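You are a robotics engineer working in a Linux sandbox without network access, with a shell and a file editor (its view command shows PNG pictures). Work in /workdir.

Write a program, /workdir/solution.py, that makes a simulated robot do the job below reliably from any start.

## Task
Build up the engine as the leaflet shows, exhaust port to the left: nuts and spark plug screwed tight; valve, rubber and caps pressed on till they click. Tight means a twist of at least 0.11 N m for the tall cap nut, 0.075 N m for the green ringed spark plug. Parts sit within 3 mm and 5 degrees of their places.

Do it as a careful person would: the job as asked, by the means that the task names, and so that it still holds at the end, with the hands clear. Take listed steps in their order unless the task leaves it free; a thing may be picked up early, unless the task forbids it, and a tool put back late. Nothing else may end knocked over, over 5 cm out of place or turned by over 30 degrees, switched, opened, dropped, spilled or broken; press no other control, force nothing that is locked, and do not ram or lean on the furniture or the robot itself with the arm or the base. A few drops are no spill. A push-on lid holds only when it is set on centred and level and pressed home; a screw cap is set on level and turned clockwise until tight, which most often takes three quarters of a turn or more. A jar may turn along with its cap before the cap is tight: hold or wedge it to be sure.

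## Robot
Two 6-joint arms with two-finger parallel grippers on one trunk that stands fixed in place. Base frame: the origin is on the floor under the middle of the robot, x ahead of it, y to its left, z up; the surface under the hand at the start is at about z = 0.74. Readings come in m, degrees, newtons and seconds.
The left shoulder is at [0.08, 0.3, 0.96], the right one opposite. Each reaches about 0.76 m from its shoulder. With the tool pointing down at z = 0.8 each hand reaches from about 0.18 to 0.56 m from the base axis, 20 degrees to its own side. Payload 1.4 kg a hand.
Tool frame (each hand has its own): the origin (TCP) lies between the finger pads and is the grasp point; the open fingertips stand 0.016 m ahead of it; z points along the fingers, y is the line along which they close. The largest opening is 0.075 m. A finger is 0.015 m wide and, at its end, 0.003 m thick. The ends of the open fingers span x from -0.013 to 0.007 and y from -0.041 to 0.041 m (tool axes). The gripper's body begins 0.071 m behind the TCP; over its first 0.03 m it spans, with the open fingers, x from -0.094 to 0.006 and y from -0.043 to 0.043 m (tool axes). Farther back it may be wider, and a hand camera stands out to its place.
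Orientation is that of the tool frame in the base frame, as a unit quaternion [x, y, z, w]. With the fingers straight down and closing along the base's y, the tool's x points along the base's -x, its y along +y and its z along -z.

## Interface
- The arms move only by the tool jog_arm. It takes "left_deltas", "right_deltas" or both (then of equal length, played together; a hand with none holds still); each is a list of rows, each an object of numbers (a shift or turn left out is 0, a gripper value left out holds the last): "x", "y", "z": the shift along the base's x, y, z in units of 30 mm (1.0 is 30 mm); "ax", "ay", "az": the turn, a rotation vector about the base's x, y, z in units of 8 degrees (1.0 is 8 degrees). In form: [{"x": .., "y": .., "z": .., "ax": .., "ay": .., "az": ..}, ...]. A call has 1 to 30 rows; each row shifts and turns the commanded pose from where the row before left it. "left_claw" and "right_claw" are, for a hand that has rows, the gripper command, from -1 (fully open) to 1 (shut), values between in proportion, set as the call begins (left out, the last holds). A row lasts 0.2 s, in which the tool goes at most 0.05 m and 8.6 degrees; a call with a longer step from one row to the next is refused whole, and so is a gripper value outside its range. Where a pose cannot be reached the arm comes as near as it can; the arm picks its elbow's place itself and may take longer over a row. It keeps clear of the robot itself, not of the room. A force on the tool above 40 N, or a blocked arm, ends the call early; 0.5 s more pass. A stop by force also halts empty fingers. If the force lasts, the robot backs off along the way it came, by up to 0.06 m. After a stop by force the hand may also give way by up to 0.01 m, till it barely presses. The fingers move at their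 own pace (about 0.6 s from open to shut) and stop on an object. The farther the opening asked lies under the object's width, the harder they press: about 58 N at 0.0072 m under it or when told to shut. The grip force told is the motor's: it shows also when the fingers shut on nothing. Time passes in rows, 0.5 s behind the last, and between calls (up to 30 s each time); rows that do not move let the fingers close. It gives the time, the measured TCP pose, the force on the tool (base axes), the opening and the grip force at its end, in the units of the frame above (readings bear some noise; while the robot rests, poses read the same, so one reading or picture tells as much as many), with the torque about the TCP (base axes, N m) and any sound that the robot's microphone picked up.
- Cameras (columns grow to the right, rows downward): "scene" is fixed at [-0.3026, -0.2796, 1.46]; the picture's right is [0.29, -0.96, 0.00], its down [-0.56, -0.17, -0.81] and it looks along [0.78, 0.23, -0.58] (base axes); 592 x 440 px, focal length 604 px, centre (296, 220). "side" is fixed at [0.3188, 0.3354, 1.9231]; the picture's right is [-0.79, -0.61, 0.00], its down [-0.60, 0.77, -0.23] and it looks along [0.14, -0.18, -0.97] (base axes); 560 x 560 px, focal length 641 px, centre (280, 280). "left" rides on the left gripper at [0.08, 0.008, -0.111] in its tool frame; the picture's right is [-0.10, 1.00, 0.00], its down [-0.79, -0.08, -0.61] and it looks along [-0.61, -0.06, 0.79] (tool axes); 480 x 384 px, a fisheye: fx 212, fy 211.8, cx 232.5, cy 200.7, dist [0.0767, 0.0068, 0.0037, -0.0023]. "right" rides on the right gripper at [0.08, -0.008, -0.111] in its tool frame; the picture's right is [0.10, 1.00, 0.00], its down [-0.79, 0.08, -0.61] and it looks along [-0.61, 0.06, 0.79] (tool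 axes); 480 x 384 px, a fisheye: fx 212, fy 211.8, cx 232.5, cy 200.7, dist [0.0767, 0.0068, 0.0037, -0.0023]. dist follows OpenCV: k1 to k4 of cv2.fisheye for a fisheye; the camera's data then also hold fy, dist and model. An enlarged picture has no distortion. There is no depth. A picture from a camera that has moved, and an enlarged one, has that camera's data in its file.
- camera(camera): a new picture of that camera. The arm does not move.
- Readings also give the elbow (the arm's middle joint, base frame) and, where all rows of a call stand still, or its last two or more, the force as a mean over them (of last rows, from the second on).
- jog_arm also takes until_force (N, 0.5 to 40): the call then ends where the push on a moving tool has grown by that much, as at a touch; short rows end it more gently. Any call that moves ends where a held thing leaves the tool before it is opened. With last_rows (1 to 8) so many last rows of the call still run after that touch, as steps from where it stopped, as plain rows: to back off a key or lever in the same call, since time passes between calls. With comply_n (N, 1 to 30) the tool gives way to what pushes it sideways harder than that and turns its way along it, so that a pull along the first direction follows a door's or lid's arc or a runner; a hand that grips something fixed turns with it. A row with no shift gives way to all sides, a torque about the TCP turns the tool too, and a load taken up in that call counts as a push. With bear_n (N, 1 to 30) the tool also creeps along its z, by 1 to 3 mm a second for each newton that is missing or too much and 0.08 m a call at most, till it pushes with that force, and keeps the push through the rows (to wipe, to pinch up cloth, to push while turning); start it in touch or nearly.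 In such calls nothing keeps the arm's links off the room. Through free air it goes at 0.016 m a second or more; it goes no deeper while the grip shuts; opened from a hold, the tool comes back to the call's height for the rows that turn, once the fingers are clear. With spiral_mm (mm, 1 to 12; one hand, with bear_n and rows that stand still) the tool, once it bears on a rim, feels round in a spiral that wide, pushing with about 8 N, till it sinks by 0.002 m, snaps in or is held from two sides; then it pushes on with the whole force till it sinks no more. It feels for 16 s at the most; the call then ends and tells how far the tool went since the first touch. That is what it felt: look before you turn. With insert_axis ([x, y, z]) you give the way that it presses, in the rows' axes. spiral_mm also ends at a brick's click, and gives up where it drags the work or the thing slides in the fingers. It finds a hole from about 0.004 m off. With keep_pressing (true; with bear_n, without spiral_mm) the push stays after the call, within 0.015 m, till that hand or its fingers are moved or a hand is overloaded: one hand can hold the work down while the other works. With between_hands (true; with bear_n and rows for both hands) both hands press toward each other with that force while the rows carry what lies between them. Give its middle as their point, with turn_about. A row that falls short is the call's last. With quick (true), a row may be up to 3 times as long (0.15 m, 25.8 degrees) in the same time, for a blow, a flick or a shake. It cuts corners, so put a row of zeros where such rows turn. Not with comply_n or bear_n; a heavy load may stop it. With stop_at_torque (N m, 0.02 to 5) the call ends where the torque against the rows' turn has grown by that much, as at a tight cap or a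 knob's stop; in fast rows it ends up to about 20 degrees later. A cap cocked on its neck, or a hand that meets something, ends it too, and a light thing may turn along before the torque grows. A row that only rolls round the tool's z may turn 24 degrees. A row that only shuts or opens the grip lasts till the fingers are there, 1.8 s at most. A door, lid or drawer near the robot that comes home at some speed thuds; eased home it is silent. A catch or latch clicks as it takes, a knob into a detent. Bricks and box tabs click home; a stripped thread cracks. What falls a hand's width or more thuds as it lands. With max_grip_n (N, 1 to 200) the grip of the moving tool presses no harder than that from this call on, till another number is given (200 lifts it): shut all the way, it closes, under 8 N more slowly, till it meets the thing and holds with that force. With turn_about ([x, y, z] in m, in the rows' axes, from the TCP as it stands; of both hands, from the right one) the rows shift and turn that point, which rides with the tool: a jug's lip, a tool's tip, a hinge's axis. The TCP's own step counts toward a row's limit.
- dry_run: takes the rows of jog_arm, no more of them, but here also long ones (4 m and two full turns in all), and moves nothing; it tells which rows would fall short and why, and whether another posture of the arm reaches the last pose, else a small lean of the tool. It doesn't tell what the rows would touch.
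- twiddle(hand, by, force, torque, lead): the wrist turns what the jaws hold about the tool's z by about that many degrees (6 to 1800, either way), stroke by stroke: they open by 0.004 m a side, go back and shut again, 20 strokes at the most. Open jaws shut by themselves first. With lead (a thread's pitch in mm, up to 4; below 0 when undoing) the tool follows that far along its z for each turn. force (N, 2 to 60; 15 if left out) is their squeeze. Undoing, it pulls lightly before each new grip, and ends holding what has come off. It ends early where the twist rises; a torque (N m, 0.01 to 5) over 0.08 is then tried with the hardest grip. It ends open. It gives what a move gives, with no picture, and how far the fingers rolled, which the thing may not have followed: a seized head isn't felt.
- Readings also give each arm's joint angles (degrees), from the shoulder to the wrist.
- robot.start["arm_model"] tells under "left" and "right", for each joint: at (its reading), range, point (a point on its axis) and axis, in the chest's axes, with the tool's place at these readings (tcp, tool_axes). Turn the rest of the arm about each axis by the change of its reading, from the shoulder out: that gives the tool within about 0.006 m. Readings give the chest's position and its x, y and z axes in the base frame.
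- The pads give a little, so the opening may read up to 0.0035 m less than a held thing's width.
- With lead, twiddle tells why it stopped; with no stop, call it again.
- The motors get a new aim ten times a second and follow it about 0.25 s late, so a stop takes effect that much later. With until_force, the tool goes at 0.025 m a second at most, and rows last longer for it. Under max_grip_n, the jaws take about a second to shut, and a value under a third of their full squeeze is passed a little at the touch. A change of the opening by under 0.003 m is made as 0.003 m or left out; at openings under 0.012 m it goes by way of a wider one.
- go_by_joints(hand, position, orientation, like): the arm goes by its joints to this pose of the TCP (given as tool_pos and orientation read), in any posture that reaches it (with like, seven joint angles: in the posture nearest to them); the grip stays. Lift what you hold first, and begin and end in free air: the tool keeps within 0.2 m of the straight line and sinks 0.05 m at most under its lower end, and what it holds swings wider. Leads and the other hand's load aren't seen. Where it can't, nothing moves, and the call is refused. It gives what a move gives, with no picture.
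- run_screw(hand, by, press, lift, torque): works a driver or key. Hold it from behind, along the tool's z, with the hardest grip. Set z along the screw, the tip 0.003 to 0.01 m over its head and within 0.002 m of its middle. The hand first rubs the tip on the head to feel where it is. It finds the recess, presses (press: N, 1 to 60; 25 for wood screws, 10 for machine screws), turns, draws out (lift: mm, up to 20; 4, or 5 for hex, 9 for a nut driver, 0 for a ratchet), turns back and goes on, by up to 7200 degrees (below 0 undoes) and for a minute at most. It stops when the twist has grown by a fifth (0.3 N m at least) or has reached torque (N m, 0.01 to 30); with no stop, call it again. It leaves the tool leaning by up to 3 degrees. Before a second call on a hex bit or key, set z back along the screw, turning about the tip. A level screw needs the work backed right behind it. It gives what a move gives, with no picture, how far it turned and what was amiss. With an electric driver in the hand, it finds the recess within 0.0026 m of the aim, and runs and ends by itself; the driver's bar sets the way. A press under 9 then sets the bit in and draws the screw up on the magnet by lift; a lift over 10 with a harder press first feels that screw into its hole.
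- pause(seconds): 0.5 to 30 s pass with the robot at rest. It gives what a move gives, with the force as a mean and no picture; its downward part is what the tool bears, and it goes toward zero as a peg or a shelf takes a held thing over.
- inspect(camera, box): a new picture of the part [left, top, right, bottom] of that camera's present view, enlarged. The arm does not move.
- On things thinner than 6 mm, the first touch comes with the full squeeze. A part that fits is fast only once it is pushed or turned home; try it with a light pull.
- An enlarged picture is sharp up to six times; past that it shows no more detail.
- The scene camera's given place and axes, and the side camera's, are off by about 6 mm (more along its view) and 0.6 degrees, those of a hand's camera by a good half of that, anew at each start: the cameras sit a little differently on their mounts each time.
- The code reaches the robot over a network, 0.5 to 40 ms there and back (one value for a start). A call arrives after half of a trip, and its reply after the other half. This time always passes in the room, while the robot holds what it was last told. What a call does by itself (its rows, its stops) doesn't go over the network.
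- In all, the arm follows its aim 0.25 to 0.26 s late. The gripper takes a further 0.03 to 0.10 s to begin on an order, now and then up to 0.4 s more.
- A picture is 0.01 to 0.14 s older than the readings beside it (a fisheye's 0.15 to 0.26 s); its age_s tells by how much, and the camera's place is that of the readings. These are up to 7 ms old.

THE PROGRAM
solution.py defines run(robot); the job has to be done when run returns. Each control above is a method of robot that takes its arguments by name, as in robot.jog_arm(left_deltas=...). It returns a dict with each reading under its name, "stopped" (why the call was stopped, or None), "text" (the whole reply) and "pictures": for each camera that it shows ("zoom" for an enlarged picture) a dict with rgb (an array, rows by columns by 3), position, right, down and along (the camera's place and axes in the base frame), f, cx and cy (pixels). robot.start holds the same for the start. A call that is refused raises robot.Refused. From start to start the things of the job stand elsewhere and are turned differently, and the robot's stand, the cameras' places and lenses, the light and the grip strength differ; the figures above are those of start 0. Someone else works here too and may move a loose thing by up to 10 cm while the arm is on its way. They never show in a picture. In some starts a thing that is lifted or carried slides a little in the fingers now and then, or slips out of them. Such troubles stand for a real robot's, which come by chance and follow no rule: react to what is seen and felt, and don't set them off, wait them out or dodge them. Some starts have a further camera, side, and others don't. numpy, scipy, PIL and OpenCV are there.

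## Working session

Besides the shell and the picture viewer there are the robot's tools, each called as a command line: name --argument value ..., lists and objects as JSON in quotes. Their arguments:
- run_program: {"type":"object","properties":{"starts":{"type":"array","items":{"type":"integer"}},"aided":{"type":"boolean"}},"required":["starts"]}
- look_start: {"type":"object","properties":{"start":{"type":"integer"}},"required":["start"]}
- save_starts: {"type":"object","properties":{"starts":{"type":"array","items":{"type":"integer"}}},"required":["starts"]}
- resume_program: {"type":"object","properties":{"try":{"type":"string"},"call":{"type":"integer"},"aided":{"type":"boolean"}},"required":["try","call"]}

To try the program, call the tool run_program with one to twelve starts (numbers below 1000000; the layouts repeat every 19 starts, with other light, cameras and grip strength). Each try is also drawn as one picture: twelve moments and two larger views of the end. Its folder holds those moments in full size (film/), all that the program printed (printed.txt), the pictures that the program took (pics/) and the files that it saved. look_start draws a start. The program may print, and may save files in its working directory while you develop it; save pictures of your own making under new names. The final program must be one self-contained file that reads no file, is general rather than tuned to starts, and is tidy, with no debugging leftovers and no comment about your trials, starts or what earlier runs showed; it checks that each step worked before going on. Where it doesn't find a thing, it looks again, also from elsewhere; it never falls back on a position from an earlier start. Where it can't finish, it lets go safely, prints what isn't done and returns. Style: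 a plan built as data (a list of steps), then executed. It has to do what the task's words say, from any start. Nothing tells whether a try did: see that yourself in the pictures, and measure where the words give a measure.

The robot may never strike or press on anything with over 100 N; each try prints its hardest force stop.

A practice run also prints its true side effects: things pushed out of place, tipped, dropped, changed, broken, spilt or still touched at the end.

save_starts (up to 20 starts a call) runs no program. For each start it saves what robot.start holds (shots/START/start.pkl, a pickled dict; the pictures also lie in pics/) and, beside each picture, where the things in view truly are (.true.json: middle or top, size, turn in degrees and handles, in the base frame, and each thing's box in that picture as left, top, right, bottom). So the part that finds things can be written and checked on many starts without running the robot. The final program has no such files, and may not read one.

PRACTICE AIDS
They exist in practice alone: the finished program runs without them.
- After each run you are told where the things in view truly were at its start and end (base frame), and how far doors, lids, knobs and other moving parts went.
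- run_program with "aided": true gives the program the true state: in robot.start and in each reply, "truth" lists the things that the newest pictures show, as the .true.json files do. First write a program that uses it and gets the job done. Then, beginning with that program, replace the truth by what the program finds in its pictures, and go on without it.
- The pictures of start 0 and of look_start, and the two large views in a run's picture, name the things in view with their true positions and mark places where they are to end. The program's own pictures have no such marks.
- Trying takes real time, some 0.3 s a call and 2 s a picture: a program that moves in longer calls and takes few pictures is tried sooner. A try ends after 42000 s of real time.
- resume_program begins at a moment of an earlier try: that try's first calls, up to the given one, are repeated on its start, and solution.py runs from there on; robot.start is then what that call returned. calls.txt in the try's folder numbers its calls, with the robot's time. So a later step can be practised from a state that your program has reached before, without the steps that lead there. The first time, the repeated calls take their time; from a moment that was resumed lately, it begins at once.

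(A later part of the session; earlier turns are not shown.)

```bash
cd /workdir; wc src/*
```

```text
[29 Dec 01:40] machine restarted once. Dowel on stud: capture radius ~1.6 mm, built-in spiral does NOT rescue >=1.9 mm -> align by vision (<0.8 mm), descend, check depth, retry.
dev/lay9.py: hard-coded layout 9 + plan() helper for physics tests. src/h_skills.py: take / line_up / insert.
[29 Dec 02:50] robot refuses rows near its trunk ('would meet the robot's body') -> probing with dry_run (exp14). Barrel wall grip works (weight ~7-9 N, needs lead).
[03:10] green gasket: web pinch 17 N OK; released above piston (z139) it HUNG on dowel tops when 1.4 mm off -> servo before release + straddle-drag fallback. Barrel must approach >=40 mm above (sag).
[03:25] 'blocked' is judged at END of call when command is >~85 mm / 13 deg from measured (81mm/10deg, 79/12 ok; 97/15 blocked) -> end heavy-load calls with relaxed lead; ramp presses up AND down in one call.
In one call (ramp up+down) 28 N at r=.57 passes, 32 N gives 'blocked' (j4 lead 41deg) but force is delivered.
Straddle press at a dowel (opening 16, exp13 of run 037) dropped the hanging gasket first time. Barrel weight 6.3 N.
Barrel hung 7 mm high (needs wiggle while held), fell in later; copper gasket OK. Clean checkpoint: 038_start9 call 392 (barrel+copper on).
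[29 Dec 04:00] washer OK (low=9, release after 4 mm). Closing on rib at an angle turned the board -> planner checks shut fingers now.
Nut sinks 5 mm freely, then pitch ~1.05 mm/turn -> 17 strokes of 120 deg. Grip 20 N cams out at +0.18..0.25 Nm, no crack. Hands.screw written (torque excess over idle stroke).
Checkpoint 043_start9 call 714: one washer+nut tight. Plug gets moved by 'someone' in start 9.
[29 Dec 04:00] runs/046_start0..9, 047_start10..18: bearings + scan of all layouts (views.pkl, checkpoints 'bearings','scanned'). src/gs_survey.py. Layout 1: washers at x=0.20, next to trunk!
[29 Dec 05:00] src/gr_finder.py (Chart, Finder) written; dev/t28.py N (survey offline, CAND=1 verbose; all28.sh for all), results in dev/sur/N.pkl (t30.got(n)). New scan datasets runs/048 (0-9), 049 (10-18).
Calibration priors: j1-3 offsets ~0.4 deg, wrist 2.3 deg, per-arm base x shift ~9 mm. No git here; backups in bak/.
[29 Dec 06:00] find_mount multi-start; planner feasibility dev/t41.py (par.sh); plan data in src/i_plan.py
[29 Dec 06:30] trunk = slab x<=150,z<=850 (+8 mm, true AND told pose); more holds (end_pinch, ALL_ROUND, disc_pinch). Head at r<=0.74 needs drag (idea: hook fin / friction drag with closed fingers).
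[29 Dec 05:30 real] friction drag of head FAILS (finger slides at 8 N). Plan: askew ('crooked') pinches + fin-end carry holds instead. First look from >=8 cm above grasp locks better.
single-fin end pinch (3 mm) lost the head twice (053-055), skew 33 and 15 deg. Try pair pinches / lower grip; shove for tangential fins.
   278   1287  10392 src/a_geometry.py
   259   1188   8723 src/b_shapes.py
   274   1747  13874 src/c_vision.py
   154   1139   8542 src/d_linkage.py
   466   2934  24570 src/e_arm.py
   187   1074   9360 src/f_start.py
   352   2531  18830 src/g_parts.py
   267   1839  15228 src/gr_finder.py
   145    849   7474 src/gs_survey.py
   271   1728  14914 src/h_skills.py
    22    183   1178 src/i_plan.py
  2675  16499 133085 total
```

```bash
cd /workdir; cat src/a_geometry.py src/b_shapes.py src/i_plan.py
```

```text
import collections
import itertools
import math

import cv2
import numpy as np
from scipy.spatial import ConvexHull
from scipy.spatial.transform import Rotation

cv2.setNumThreads(1)

MM = 1e-3
DEG = math.pi / 180
TABLE = 0.74
X, Y, Z = np.eye(3)


class Trouble(Exception):
    """A step did not come out as it should."""


# ---------------------------------------------------------------- geometry

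def unit(v):
    return v / np.maximum(np.linalg.norm(v, axis=-1, keepdims=True), 1e-12)


def norm(v):
    return float(np.linalg.norm(v))


def wrap(angle, period=2 * math.pi):
    return (angle + period / 2) % period - period / 2


def rot(vector):
    return cv2.Rodrigues(np.asarray(vector, float))[0]


def rotvec(matrix):
    return Rotation.from_matrix(matrix).as_rotvec()


def pose(position=(0, 0, 0), matrix=None):
    T = np.eye(4)
    T[:3, 3] = position
    if matrix is not None:
        T[:3, :3] = matrix
    return T


def turn(axis, angle):
    return pose(matrix=rot(np.asarray(axis, float) * angle))


def inv(T):
    return pose(-T[:3, :3].T @ T[:3, 3], T[:3, :3].T)


def apply(T, points):
    return np.asarray(points, float) @ T[:3, :3].T + T[:3, 3]


def shifted(T, by):
    return pose(T[:3, 3] + by, T[:3, :3])


def about(point, matrix):
    """The motion that turns everything round a point."""
    return pose(point - matrix @ point, matrix)


def nudge(T, step):
    """T moved by a shift and a turn given in its own axes."""
    return T @ pose(step[:3], rot(step[3:]))


def between(A, B):
    """The step, in A's axes, that nudges A to B."""
    D = inv(A) @ B
    return np.r_[D[:3, 3], rotvec(D[:3, :3])]


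def gap(A, B):
    """The shift and the turn from A to B, in base axes."""
    return np.r_[B[:3, 3] - A[:3, 3], rotvec(B[:3, :3] @ A[:3, :3].T)]


def blend(A, B, share):
    step = gap(A, B) * share
    return pose(A[:3, 3] + step[:3], rot(step[3:]) @ A[:3, :3])


def swing(a, b):
    """The least turn that takes direction a to direction b."""
    axis = np.cross(a, b)
    return rot(unit(axis) * math.atan2(norm(axis), float(np.dot(a, b))))


def angle(a, b):
    return math.atan2(norm(np.cross(a, b)), float(np.dot(a, b)))


def heading(v):
    return math.atan2(v[1], v[0])


def compass(yaw):
    return np.array([math.cos(yaw), math.sin(yaw), 0.0])


def polygon(radius, corners, phase=0.0):
    a = phase + np.arange(corners) * 2 * math.pi / corners
    return radius * np.c_[np.cos(a), np.sin(a)]


def rounded(width, depth, radius, steps=4):
    """The outline of a rectangle with round corners."""
    points = []
    for k, (sx, sy) in enumerate([(1, 1), (-1, 1), (-1, -1), (1, -1)]):
        a = (k + np.linspace(0, 1, steps + 1 if radius else 1)) * math.pi / 2
        points.append(np.c_[sx * (width / 2 - radius) + radius * np.cos(a),
                            sy * (depth / 2 - radius) + radius * np.sin(a)])
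    return np.vstack(points)


def level(outline, z):
    return np.c_[outline, np.full(len(outline), float(z))]


def at(x=0.0, y=0.0, z=0.0, axis=Z):
    """A place in a shape (mm), with its z along the given axis."""
    return pose((x, y, z), swing(Z, np.asarray(axis, float)))


HERE = at()


class Shape:
    """A rigid thing, drawn in mm: its sharp edges, its round flanks and convex solids with colours."""

    def __init__(self, spacing):
        self.spacing = spacing
        self.edge_list, self.flank_list, self.hulls, self.colours = [], [], [], []
        self.bore, self.floors = 0.0, []

    def count(self, length, least=1):
        return max(least, round(length / self.spacing))

    def line(self, a, b, place=HERE):
        a, b = apply(place, [a, b])
        n = self.count(norm(b - a))
        share = (np.arange(n)[:, None] + 0.5) / n
        self.edge_list.append(np.c_[(a + share * (b - a)) * MM, np.tile(unit(b - a), (n, 1))])

    def loop(self, outline, z, place=HERE):
        points = level(outline, z)
        for a, b in zip(points, np.roll(points, -1, 0)):
            self.line(a, b, place)

    def ring(self, radius, z, place=HERE):
        circle = polygon(1.0, self.count(2 * math.pi * radius, 12), 0.1)
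        along = level(circle @ [[0, 1], [-1, 0]], 0) @ place[:3, :3].T
        self.edge_list.append(np.c_[apply(place, level(circle * radius, z)) * MM, along])

    def flank(self, low, high, place=HERE):
        """The outline of a cone between two (radius, z) pairs; it depends on the viewpoint."""
        n = self.count(abs(high[1] - low[1]))
        share = (np.arange(n) + 0.5) / n
        radius, z = (low[k] + share * (high[k] - low[k]) for k in (0, 1))
        slope = (high[0] - low[0]) / (high[1] - low[1])
        self.flank_list.append(np.c_[apply(place, np.outer(z, Z)) * MM, np.tile(place[:3, 2], (n, 1)),
                                     radius * MM, np.full(n, slope)])

    def solid(self, points, colour, place=HERE):
        self.hulls.append(apply(place, points) * MM)
        self.colours.append(colour)

    def box(self, low, high, colour, place=HERE):
        self.solid(list(itertools.product(*zip(low, high))), colour, place)

    def plank(self, width, depth, low, high, colour, place=HERE):
        """A block on which other things may rest."""
        self.prism(rounded(width, depth, 0), low, high, colour, place)
        self.floors.append(np.array([*place[:2, 3], width / 2, depth / 2, high]) * MM)

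    def lathe(self, profile, colour, place=HERE, rings=None):
        """A convex turned piece through (radius, z) pairs."""
        for k, (radius, z) in enumerate(profile):
            if rings is None or k in rings:
                self.ring(radius, z, place)
        for low, high in zip(profile, profile[1:]):
            if abs(high[1] - low[1]) > 2.2:
                self.flank(low, high, place)
        self.solid(np.vstack([level(polygon(r, 16), z) for r, z in profile]), colour, place)

    def prism(self, outline, low, high, colour, place=HERE, loops=(0, 1), uprights=True):
        for k in loops:
            self.loop(outline, (low, high)[k], place)
        if uprights:
            for x, y in outline:
                self.line((x, y, low), (x, y, high), place)
        self.solid(np.vstack([level(outline, low), level(outline, high)]), colour, place)

    def slab(self, width, depth, radius, low, high, colour, place=HERE, loops=(0, 1)):
        """A block with round upright corners."""
        self.prism(rounded(width, depth, radius), low, high, colour, place, loops, uprights=False)
        if high - low > 4:
            for x, y in rounded(width - 2 * radius, depth - 2 * radius, 0):
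                self.flank((radius, low), (radius, high), place @ at(x, y))

    def finish(self):
        self.edges = np.vstack(self.edge_list + [np.zeros((0, 6))])
        self.flanks = np.vstack(self.flank_list + [np.zeros((0, 8))])
        faces = []
        for points in self.hulls:
            planes = ConvexHull(points).equations
            faces.append(planes[np.unique(planes.round(4) + 0.0, axis=0, return_index=True)[1]])
        self.planes = np.vstack(faces).astype(np.float32)
        self.first = np.cumsum([0] + [len(f) for f in faces[:-1]])
        self.corners = np.vstack(self.hulls)
        self.low, self.high = self.corners.min(0), self.corners.max(0)
        self.middle = (self.low + self.high) / 2
        skin = np.vstack([self.corners, self.edges[:, :3]])
        skin = skin[np.unique(np.round(skin / self.spacing / (3 * MM)), axis=0, return_index=True)[1]]
        self.skin = np.c_[skin, np.zeros(len(skin))]
        self.radius = float(np.linalg.norm(self.corners - self.middle, axis=1).max())
        return self

    def outline(self, eye):
        """Points and directions of all edges that may show from the eye, and which of them exist."""
        centre, axis = self.flanks[:, :3], self.flanks[:, 3:6]
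        radius, slope = self.flanks[:, 6:7], self.flanks[:, 7:8]
        up = np.sum((eye - centre) * axis, 1, keepdims=True)
        out = eye - centre - up * axis
        far = np.linalg.norm(out, axis=1, keepdims=True) + 1e-9
        cosine = (radius + slope * up) / far
        exists = np.abs(cosine[:, 0]) < 0.97
        sine = np.sqrt(1 - np.minimum(cosine ** 2, 1))
        radial = [cosine * out / far + sign * sine * np.cross(axis, out / far) for sign in (1, -1)]
        points = np.vstack([self.edges[:, :3]] + [centre + radius * r for r in radial])
        along = np.vstack([self.edges[:, 3:]] + [unit(axis + slope * r) for r in radial])
        return points, along, np.r_[np.ones(len(self.edges), bool), exists, exists]

    def entry(self, eye, points, grow):
        """For each ray from the eye to a point and each solid: the share of the way at which it enters."""
        start = self.planes[:, :3] @ eye.astype(np.float32) + self.planes[:, 3] - np.float32(grow)
        rate = self.planes[:, :3] @ (points - eye).T.astype(np.float32)
        rate[np.abs(rate) < 1e-9] = 1e-9
        share = -start[:, None] / rate
        enter = np.maximum.reduceat(np.where(rate < 0, share, np.float32(0)), self.first)
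        leave = np.minimum.reduceat(np.where(rate > 0, share, np.float32(1e9)), self.first)
        return np.where(enter < leave, enter, np.inf)

    def hides(self, eye, points, grow):
        way = points - eye
        share = np.clip(way @ (self.middle - eye) / np.sum(way * way, 1), 0, 1)
        near = np.linalg.norm(eye + share[:, None] * way - self.middle, axis=1) < self.radius + 2 * max(grow, 0)
        hidden = np.zeros(len(points), bool)
        if near.any():
            hidden[near] = self.entry(eye, points[near], grow).min(0) < 1
        return hidden

    def distance(self, points):
        """About how far each point is outside the shape; below zero inside it."""
        heights = self.planes[:, :3] @ points.T.astype(np.float32) + self.planes[:, 3:]
        outside = np.maximum.reduceat(heights, self.first).min(0)
        return np.maximum(outside, self.bore * MM - np.hypot(*points[:, :2].T)) if self.bore else outside

    def gap(self, points, radii):
        """The least gap to a set of balls; gaps over 4 cm are only rough."""
        far = np.linalg.norm(points - np.clip(points, self.low, self.high), axis=1) - radii
        near = far < 0.04
        if near.any():
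            far[near] = np.maximum(self.distance(points[near]) - radii[near], np.where(far[near] > 0, far[near], -1))
        return float(far.min())


# ---------------------------------------------------------------- the things (mm)

STUDS = [(29, 29), (-29, -29), (29, -29), (-29, 29)]
DECK, STUD_TOP = 92.0, 184.2


def engine_shape():
    s = Shape(2.5)
    s.plank(269.5, 149.3, 0, 5.6, "red", at(55.1))
    for x, y in itertools.product((-69, 179.2), (-64, 64)):
        s.prism(polygon(5.5, 6), 5.6, 10.1, "grey", at(x, y), loops=(1,), uprights=False)
    s.slab(86.2, 86.2, 12, 84, DECK, "grey", loops=(1,))
    s.box((-39, -39, 10), (39, 39, 84), "grey")
    s.ring(26.6, DECK)
    for x, y in STUDS:
        s.lathe([(3.2, DECK), (3.2, 167.7)], "black", at(x, y), rings=(1,))
        s.lathe([(3.35, 167.7), (3.35, STUD_TOP)], "grey", at(x, y), rings=(1,))
    for x, y in STUDS[:2]:
        s.ring(5.65, DECK, at(x, y))
    s.lathe([(21.1, 96), (21.1, 130.5), (19.6, 132.2)], "grey", rings=(1, 2))
    for z in (128, 126.4, 124.4, 122.7):
        s.ring(21.1, z)
    s.slab(48, 52.1, 6, 72, 86.2, "grey", at(86), loops=())
    s.loop(rounded(48, 52.1, 6), 88, at(86))
    s.loop(rounded(28.4, 36.5, 0), 88, at(86))
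    s.loop(rounded(26.8, 34.8, 0), 87, at(86))
    s.lathe([(13.45, 78), (13.45, 86.2)], "grey", at(140, -12), rings=())
    s.ring(13.45, 88, at(140, -12))
    s.ring(8.15, 87.7, at(140, -12))
    s.lathe([(34.3, -32.3), (34.3, 32.3)], "grey", at(124.1, 0, 45.7, Y))
    s.lathe([(34.9, 43.4), (34.9, 51.9), (29, 58)], "black", at(0, 0, 42.9, -Y))
    s.solid(np.vstack([level(polygon(22, 12), z) for z in (32, 50)]), "black", at(124.1, 0, 45.7, -Y))
    s.box((0, -31, 10), (130, 31, 72), "grey")
    s.box((-40, -39, 10), (100, -31, 62), "grey")
    s.solid(np.vstack([level(polygon(33, 12), z) for z in (32, 41)]), "grey", at(124.1, 0, 45.7, -Y))
    for x in (-49, 167):
        s.box((x - 14, -34, 6), (x + 14, 24, 36), "grey")
    return s.finish()


def stud_tips_shape():
    s = Shape(0.8)
    for x, y in STUDS:
        s.lathe([(3.35, 170), (3.35, STUD_TOP)], "grey", at(x, y), rings=(1,))
    return s.finish()


def hexagon(across):
    return polygon(across / math.sqrt(3), 6)


def oil_cap_shape():
    s = Shape(1.0)
    s.lathe([(6.8, 0), (8, 1.2), (8, 10.2)], "yellow")
    s.ring(8.05, 6.3)
    s.ring(8.05, 3.7)
    s.lathe([(13, 10.2), (13, 22.2), (11, 24.2)], "yellow")
    return s.finish()


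def valve_shape():
    s = Shape(1.5)
    tip, neck = level(rounded(4, 32, 0), 0), level(rounded(26, 34, 0), 22)
    s.solid(np.vstack([tip, neck, neck + 4 * Z]), "black")
    s.loop(tip[:, :2], 0)
    for low, high in zip(tip, neck):
        s.line(low, high)
    s.slab(44, 48, 6, 26, 34, "grey")
    s.lathe([(13, 34), (13, 43), (12, 44)], "grey")
    s.ring(8.9, 44)
    return s.finish()


def rubber_shape():
    s = Shape(1.2)
    s.lathe([(18, 0), (18, 29), (17, 30)], "black")
    s.lathe([(18.35, 18), (18.35, 25.2)], "grey")
    s.ring(13.3, 30)
    s.ring(14, 0)
    return s.finish()


def dowel_shape():
    s = Shape(0.8)
    s.lathe([(4.3, 0), (5, 0.5), (5, 15.5), (4.3, 16)], "grey")
    s.ring(3.65, 0)
    s.ring(3.65, 16)
    return s.finish()


def gasket_shape(width, bore, hole, colour):
    s = Shape(2.0)
    s.slab(width, width, 12, 0, 1.5, colour)
    for z in (0, 1.5):
        s.ring(bore, z)
        for x, y in STUDS:
            s.ring(hole, z, at(x, y))
    s.bore = bore
    return s.finish()


def barrel_shape():
    s = Shape(2.5)
    s.lathe([(25.5, 0), (25.5, 10)], "black", rings=(0,))
    for z in np.linspace(10, 71, 7):
        s.slab(94, 94, 12, z, z + 3, "black")
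    s.slab(76, 76, 12, 10, 73, "black", loops=())
    s.prism(rounded(76, 76, 12), 73, 74.1, "grey", loops=(1,), uprights=False)
    s.ring(21.2, 74.1)
    for x, y in STUDS:
        s.ring(5.25, 74.1, at(x, y))
    s.lathe([(15, 38), (15, 68)], "grey", at(0, 0, 38, -X), rings=(1,))
    s.ring(11.4, 68, at(0, 0, 38, -X))
    s.bore = 21.2
    return s.finish()


def head_shape():
    s = Shape(2.0)
    s.slab(94, 94, 12, 0, 12, "grey")
    s.ring(7.6, 12)
    for x, y in STUDS:
        s.ring(4.4, 12, at(x, y))
    sideways = pose(matrix=np.c_[Y, Z, X])
    for side in (1, -1):
        for x, end, top in ((15.1, 46, 14.7), (43, 40, 12.9)):
            outline = np.array([(-end, 12), (end, 12), (end, 18.7), (top, 32), (-top, 32), (-end, 18.7)])
            s.prism(outline, side * x - 1.5, side * x + 1.5, "grey", sideways)
        s.prism(np.array([(17, 12), (46, 12), (46, 18.7), (17, 30.6)]) * [side, 1], -1.5, 1.5, "grey", sideways)
    return s.finish()


def washer_shape():
    s = Shape(0.8)
    s.lathe([(8, 0), (8, 2.5)], "yellow")
    s.ring(3.9, 0)
    s.ring(3.9, 2.5)
    return s.finish()


def nut_shape():
    s = Shape(0.8)
    s.prism(hexagon(13), 0, 24.8, "grey")
    s.solid(np.vstack([level(hexagon(13), 24.8), level(hexagon(11), 26)]), "grey")
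    s.loop(hexagon(11), 26)
    s.ring(4.4, 0)
    return s.finish()


def plug_shape():
    s = Shape(1.0)
    s.lathe([(5.5, 0), (6.8, 1), (6.8, 12)], "black", rings=(0, 2))
    s.lathe([(10, 12), (10, 20)], "grey")
    s.prism(hexagon(20.6), 20, 29.2, "grey")
    s.lathe([(6, 29.2), (6, 60.4), (5, 61.9)], "grey")
    s.lathe([(3, 61.9), (3, 69.3)], "grey")
    for z in (33.9, 35, 36.4, 37.5):
        s.ring(6.05, z)
    return s.finish()


def plug_cap_shape():
    s = Shape(1.0)
    s.lathe([(10.5, 0), (10.5, 36), (7, 46)], "scarlet", rings=(0, 2))
    s.ring(7.8, 0)
    return s.finish()


WASHER_RIBS = [(x, -27) for x in (-75, -25, 25, 75)]
PEGS = [(x, 15) for x in (-75, -25, 25, 75)] + [(-120, 0), (120, 0)]


def board_shape():
    s = Shape(2.5)
    s.plank(279.5, 99.5, 0, 8, "wood")
    for x, y in PEGS:
        s.lathe([(3, 8), (3, 14)], "wood", at(x, y))
    for x, y in WASHER_RIBS:
        s.plank(6, 24, 8, 15, "wood", at(x, y))
    return s.finish()


def rack_shape():
    s = Shape(2.5)
    s.plank(220, 60, 0, 4, "wood")
    for y in (-18, 18):
        s.plank(220, 8, 4, 14, "wood", at(0, y))
    return s.finish()


def block_shape():
    s = Shape(3.0)
    s.plank(140, 140, 0, 28, "wood")
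    s.loop(rounded(27.8, 35.8, 0), 28, at(0, 35))
    s.ring(7.45, 28, at(-45, -35))
    s.ring(8.45, 28, at(45, -35))
    return s.finish()


def leaflet_shape():
    s = Shape(6.0)
    face = pose((0, 0, 6.5), rot(X * 60 * DEG)) @ at(0, 150)
    s.prism(rounded(420, 300, 0), -3, 0, "paper", face, loops=(1,), uprights=False)
    s.solid([(x, y, z) for x in (-210, 210) for y, z in ((3, 0), (185, 0), (185, 10), (130, 220))], "paper")
    return s.finish()


# Along a finger: z, the x of its sloping edge, and the y of its inner and outer faces.
FINGER = np.array([(16, -5.5, -0.1, 2.8), (-10.8, -29.7, 0.7, 7.5), (-28, -45.5, 1.8, 14.7), (-40, -62, 2.6, 19.7),
                   (-46, -77, 3.0, 22.2), (-50, -96, 3.0, 24), (-59, -96, 3.0, 25)])
FINGER_EDGE = 5.5


def finger_shape(side):
    s = Shape(2.0)
    cuts = np.array([[(FINGER_EDGE, side * outer, z), (FINGER_EDGE, side * inner, z), (x, side * inner, z),
                      (x, side * min(outer, 15), z)] for z, x, inner, outer in FINGER])
    for k in range(len(cuts) - 1):
        s.solid(np.vstack(cuts[k:k + 2]), "black")
        for a, b in zip(cuts[k, :3], cuts[k + 1, :3]):
            if k < 3:
                s.line(a, b)
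    s.line(cuts[0, 0], cuts[0, 1])
    s.line(cuts[0, 1], cuts[0, 2])
    s.box((-96, -side * 30, -68), (6, side * 25, -59), "black")
    return s.finish()


def palm_shape():
    s = Shape(3.0)
    s.box((-95, -44, -86), (6, 44, -66), "black")
    s.solid(np.vstack([level(polygon(32, 12), z) for z in (-86, -200)]), "black", at(-43.5))
    return s.finish()


def camera_shape():
    s = Shape(3.0)
    s.box((-20, -12, -132), (100, 12, -112), "black")
    return s.finish()


def finger_balls():
    """Balls (x, y, z, radius) that cover the finger on the +y side; they are finest at the tip."""
    balls = []
    for z in (16, 13, 10, 6, 2, -3, -9, -16, -24, -33, -42, -50, -60):
        far, inner, outer = (np.interp(-z, -FINGER[:, 0], FINGER[:, k]) for k in (1, 2, 3))
        radius = min((outer - inner) / 2, (16 - z) / 8)
        for x in np.linspace(FINGER_EDGE - radius, far + radius, 2 + round((FINGER_EDGE - far) / (4 + 2 * radius))):
            balls += [(x, y, z, radius) for y in {round(inner + radius, 1), round(outer - radius, 1)}]
    return np.array(balls) * MM


FINGER_BALLS = finger_balls()
PALM_BALLS = np.array([(x, y, -74, 14) for x in (-84, -64, -44, -24, -4) for y in (-32, -11, 11, 32)]
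                      + [(-43.5, 0, z, 32) for z in (-100, -125, -150, -175)] + [(-80, 0, -95, 18)]
                      + [(x, 0, -124, 10) for x in (0, 18, 36, 54, 70)] + [(88, 0, -121, 21)]) * MM
FINGERS, PALM, CAMERA = {side: finger_shape(side) for side in (1, -1)}, palm_shape(), camera_shape()




# ---------------------------------------------------------------- the plan

# Each step puts a part on its seat, given in the frame of the part that bears it. The heights are in mm over
# the seat: where the part begins to enter, and how low the fingers take it.
Step = collections.namedtuple("Step", "kind bearer seat mouth low finish")

PLAN = [
    Step(OIL_CAP, None, at(140, -12, 77.8), 10.2, 0, "press"),
    Step(VALVE, None, at(86, 0, 62), 26, 0, "press"),
    Step(RUBBER, VALVE, at(0, 0, 34), 10, 0, "press"),
    *[Step(DOWEL, None, at(x, y, 87), STUD_TOP - 87, 6, "slide") for x, y in STUDS[:2]],
    Step(BASE_GASKET, None, at(0, 0, DECK), STUD_TOP - DECK, 48, "drop"),
    Step(BARREL, None, at(0, 0, 83.5), STUD_TOP - 93.5, 0, "bed"),
    Step(HEAD_GASKET, None, at(0, 0, 157.5), STUD_TOP - 157.5, 6, "drop"),
    Step(HEAD, None, at(0, 0, 159), STUD_TOP - 159, 0, "bed"),
    *[Step(WASHER, None, at(x, y, 171), STUD_TOP - 171, 9.5, "drop") for x, y in STUDS],
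    *[Step(NUT, None, at(x, y, 173.5), STUD_TOP - 173.5, 2, "screw") for x, y in STUDS],
    Step(PLUG, HEAD, at(0, 0, 0), 12, 3, "screw"),
    Step(PLUG_CAP, PLUG, at(0, 0, 35), 34, 0, "press"),
]
```

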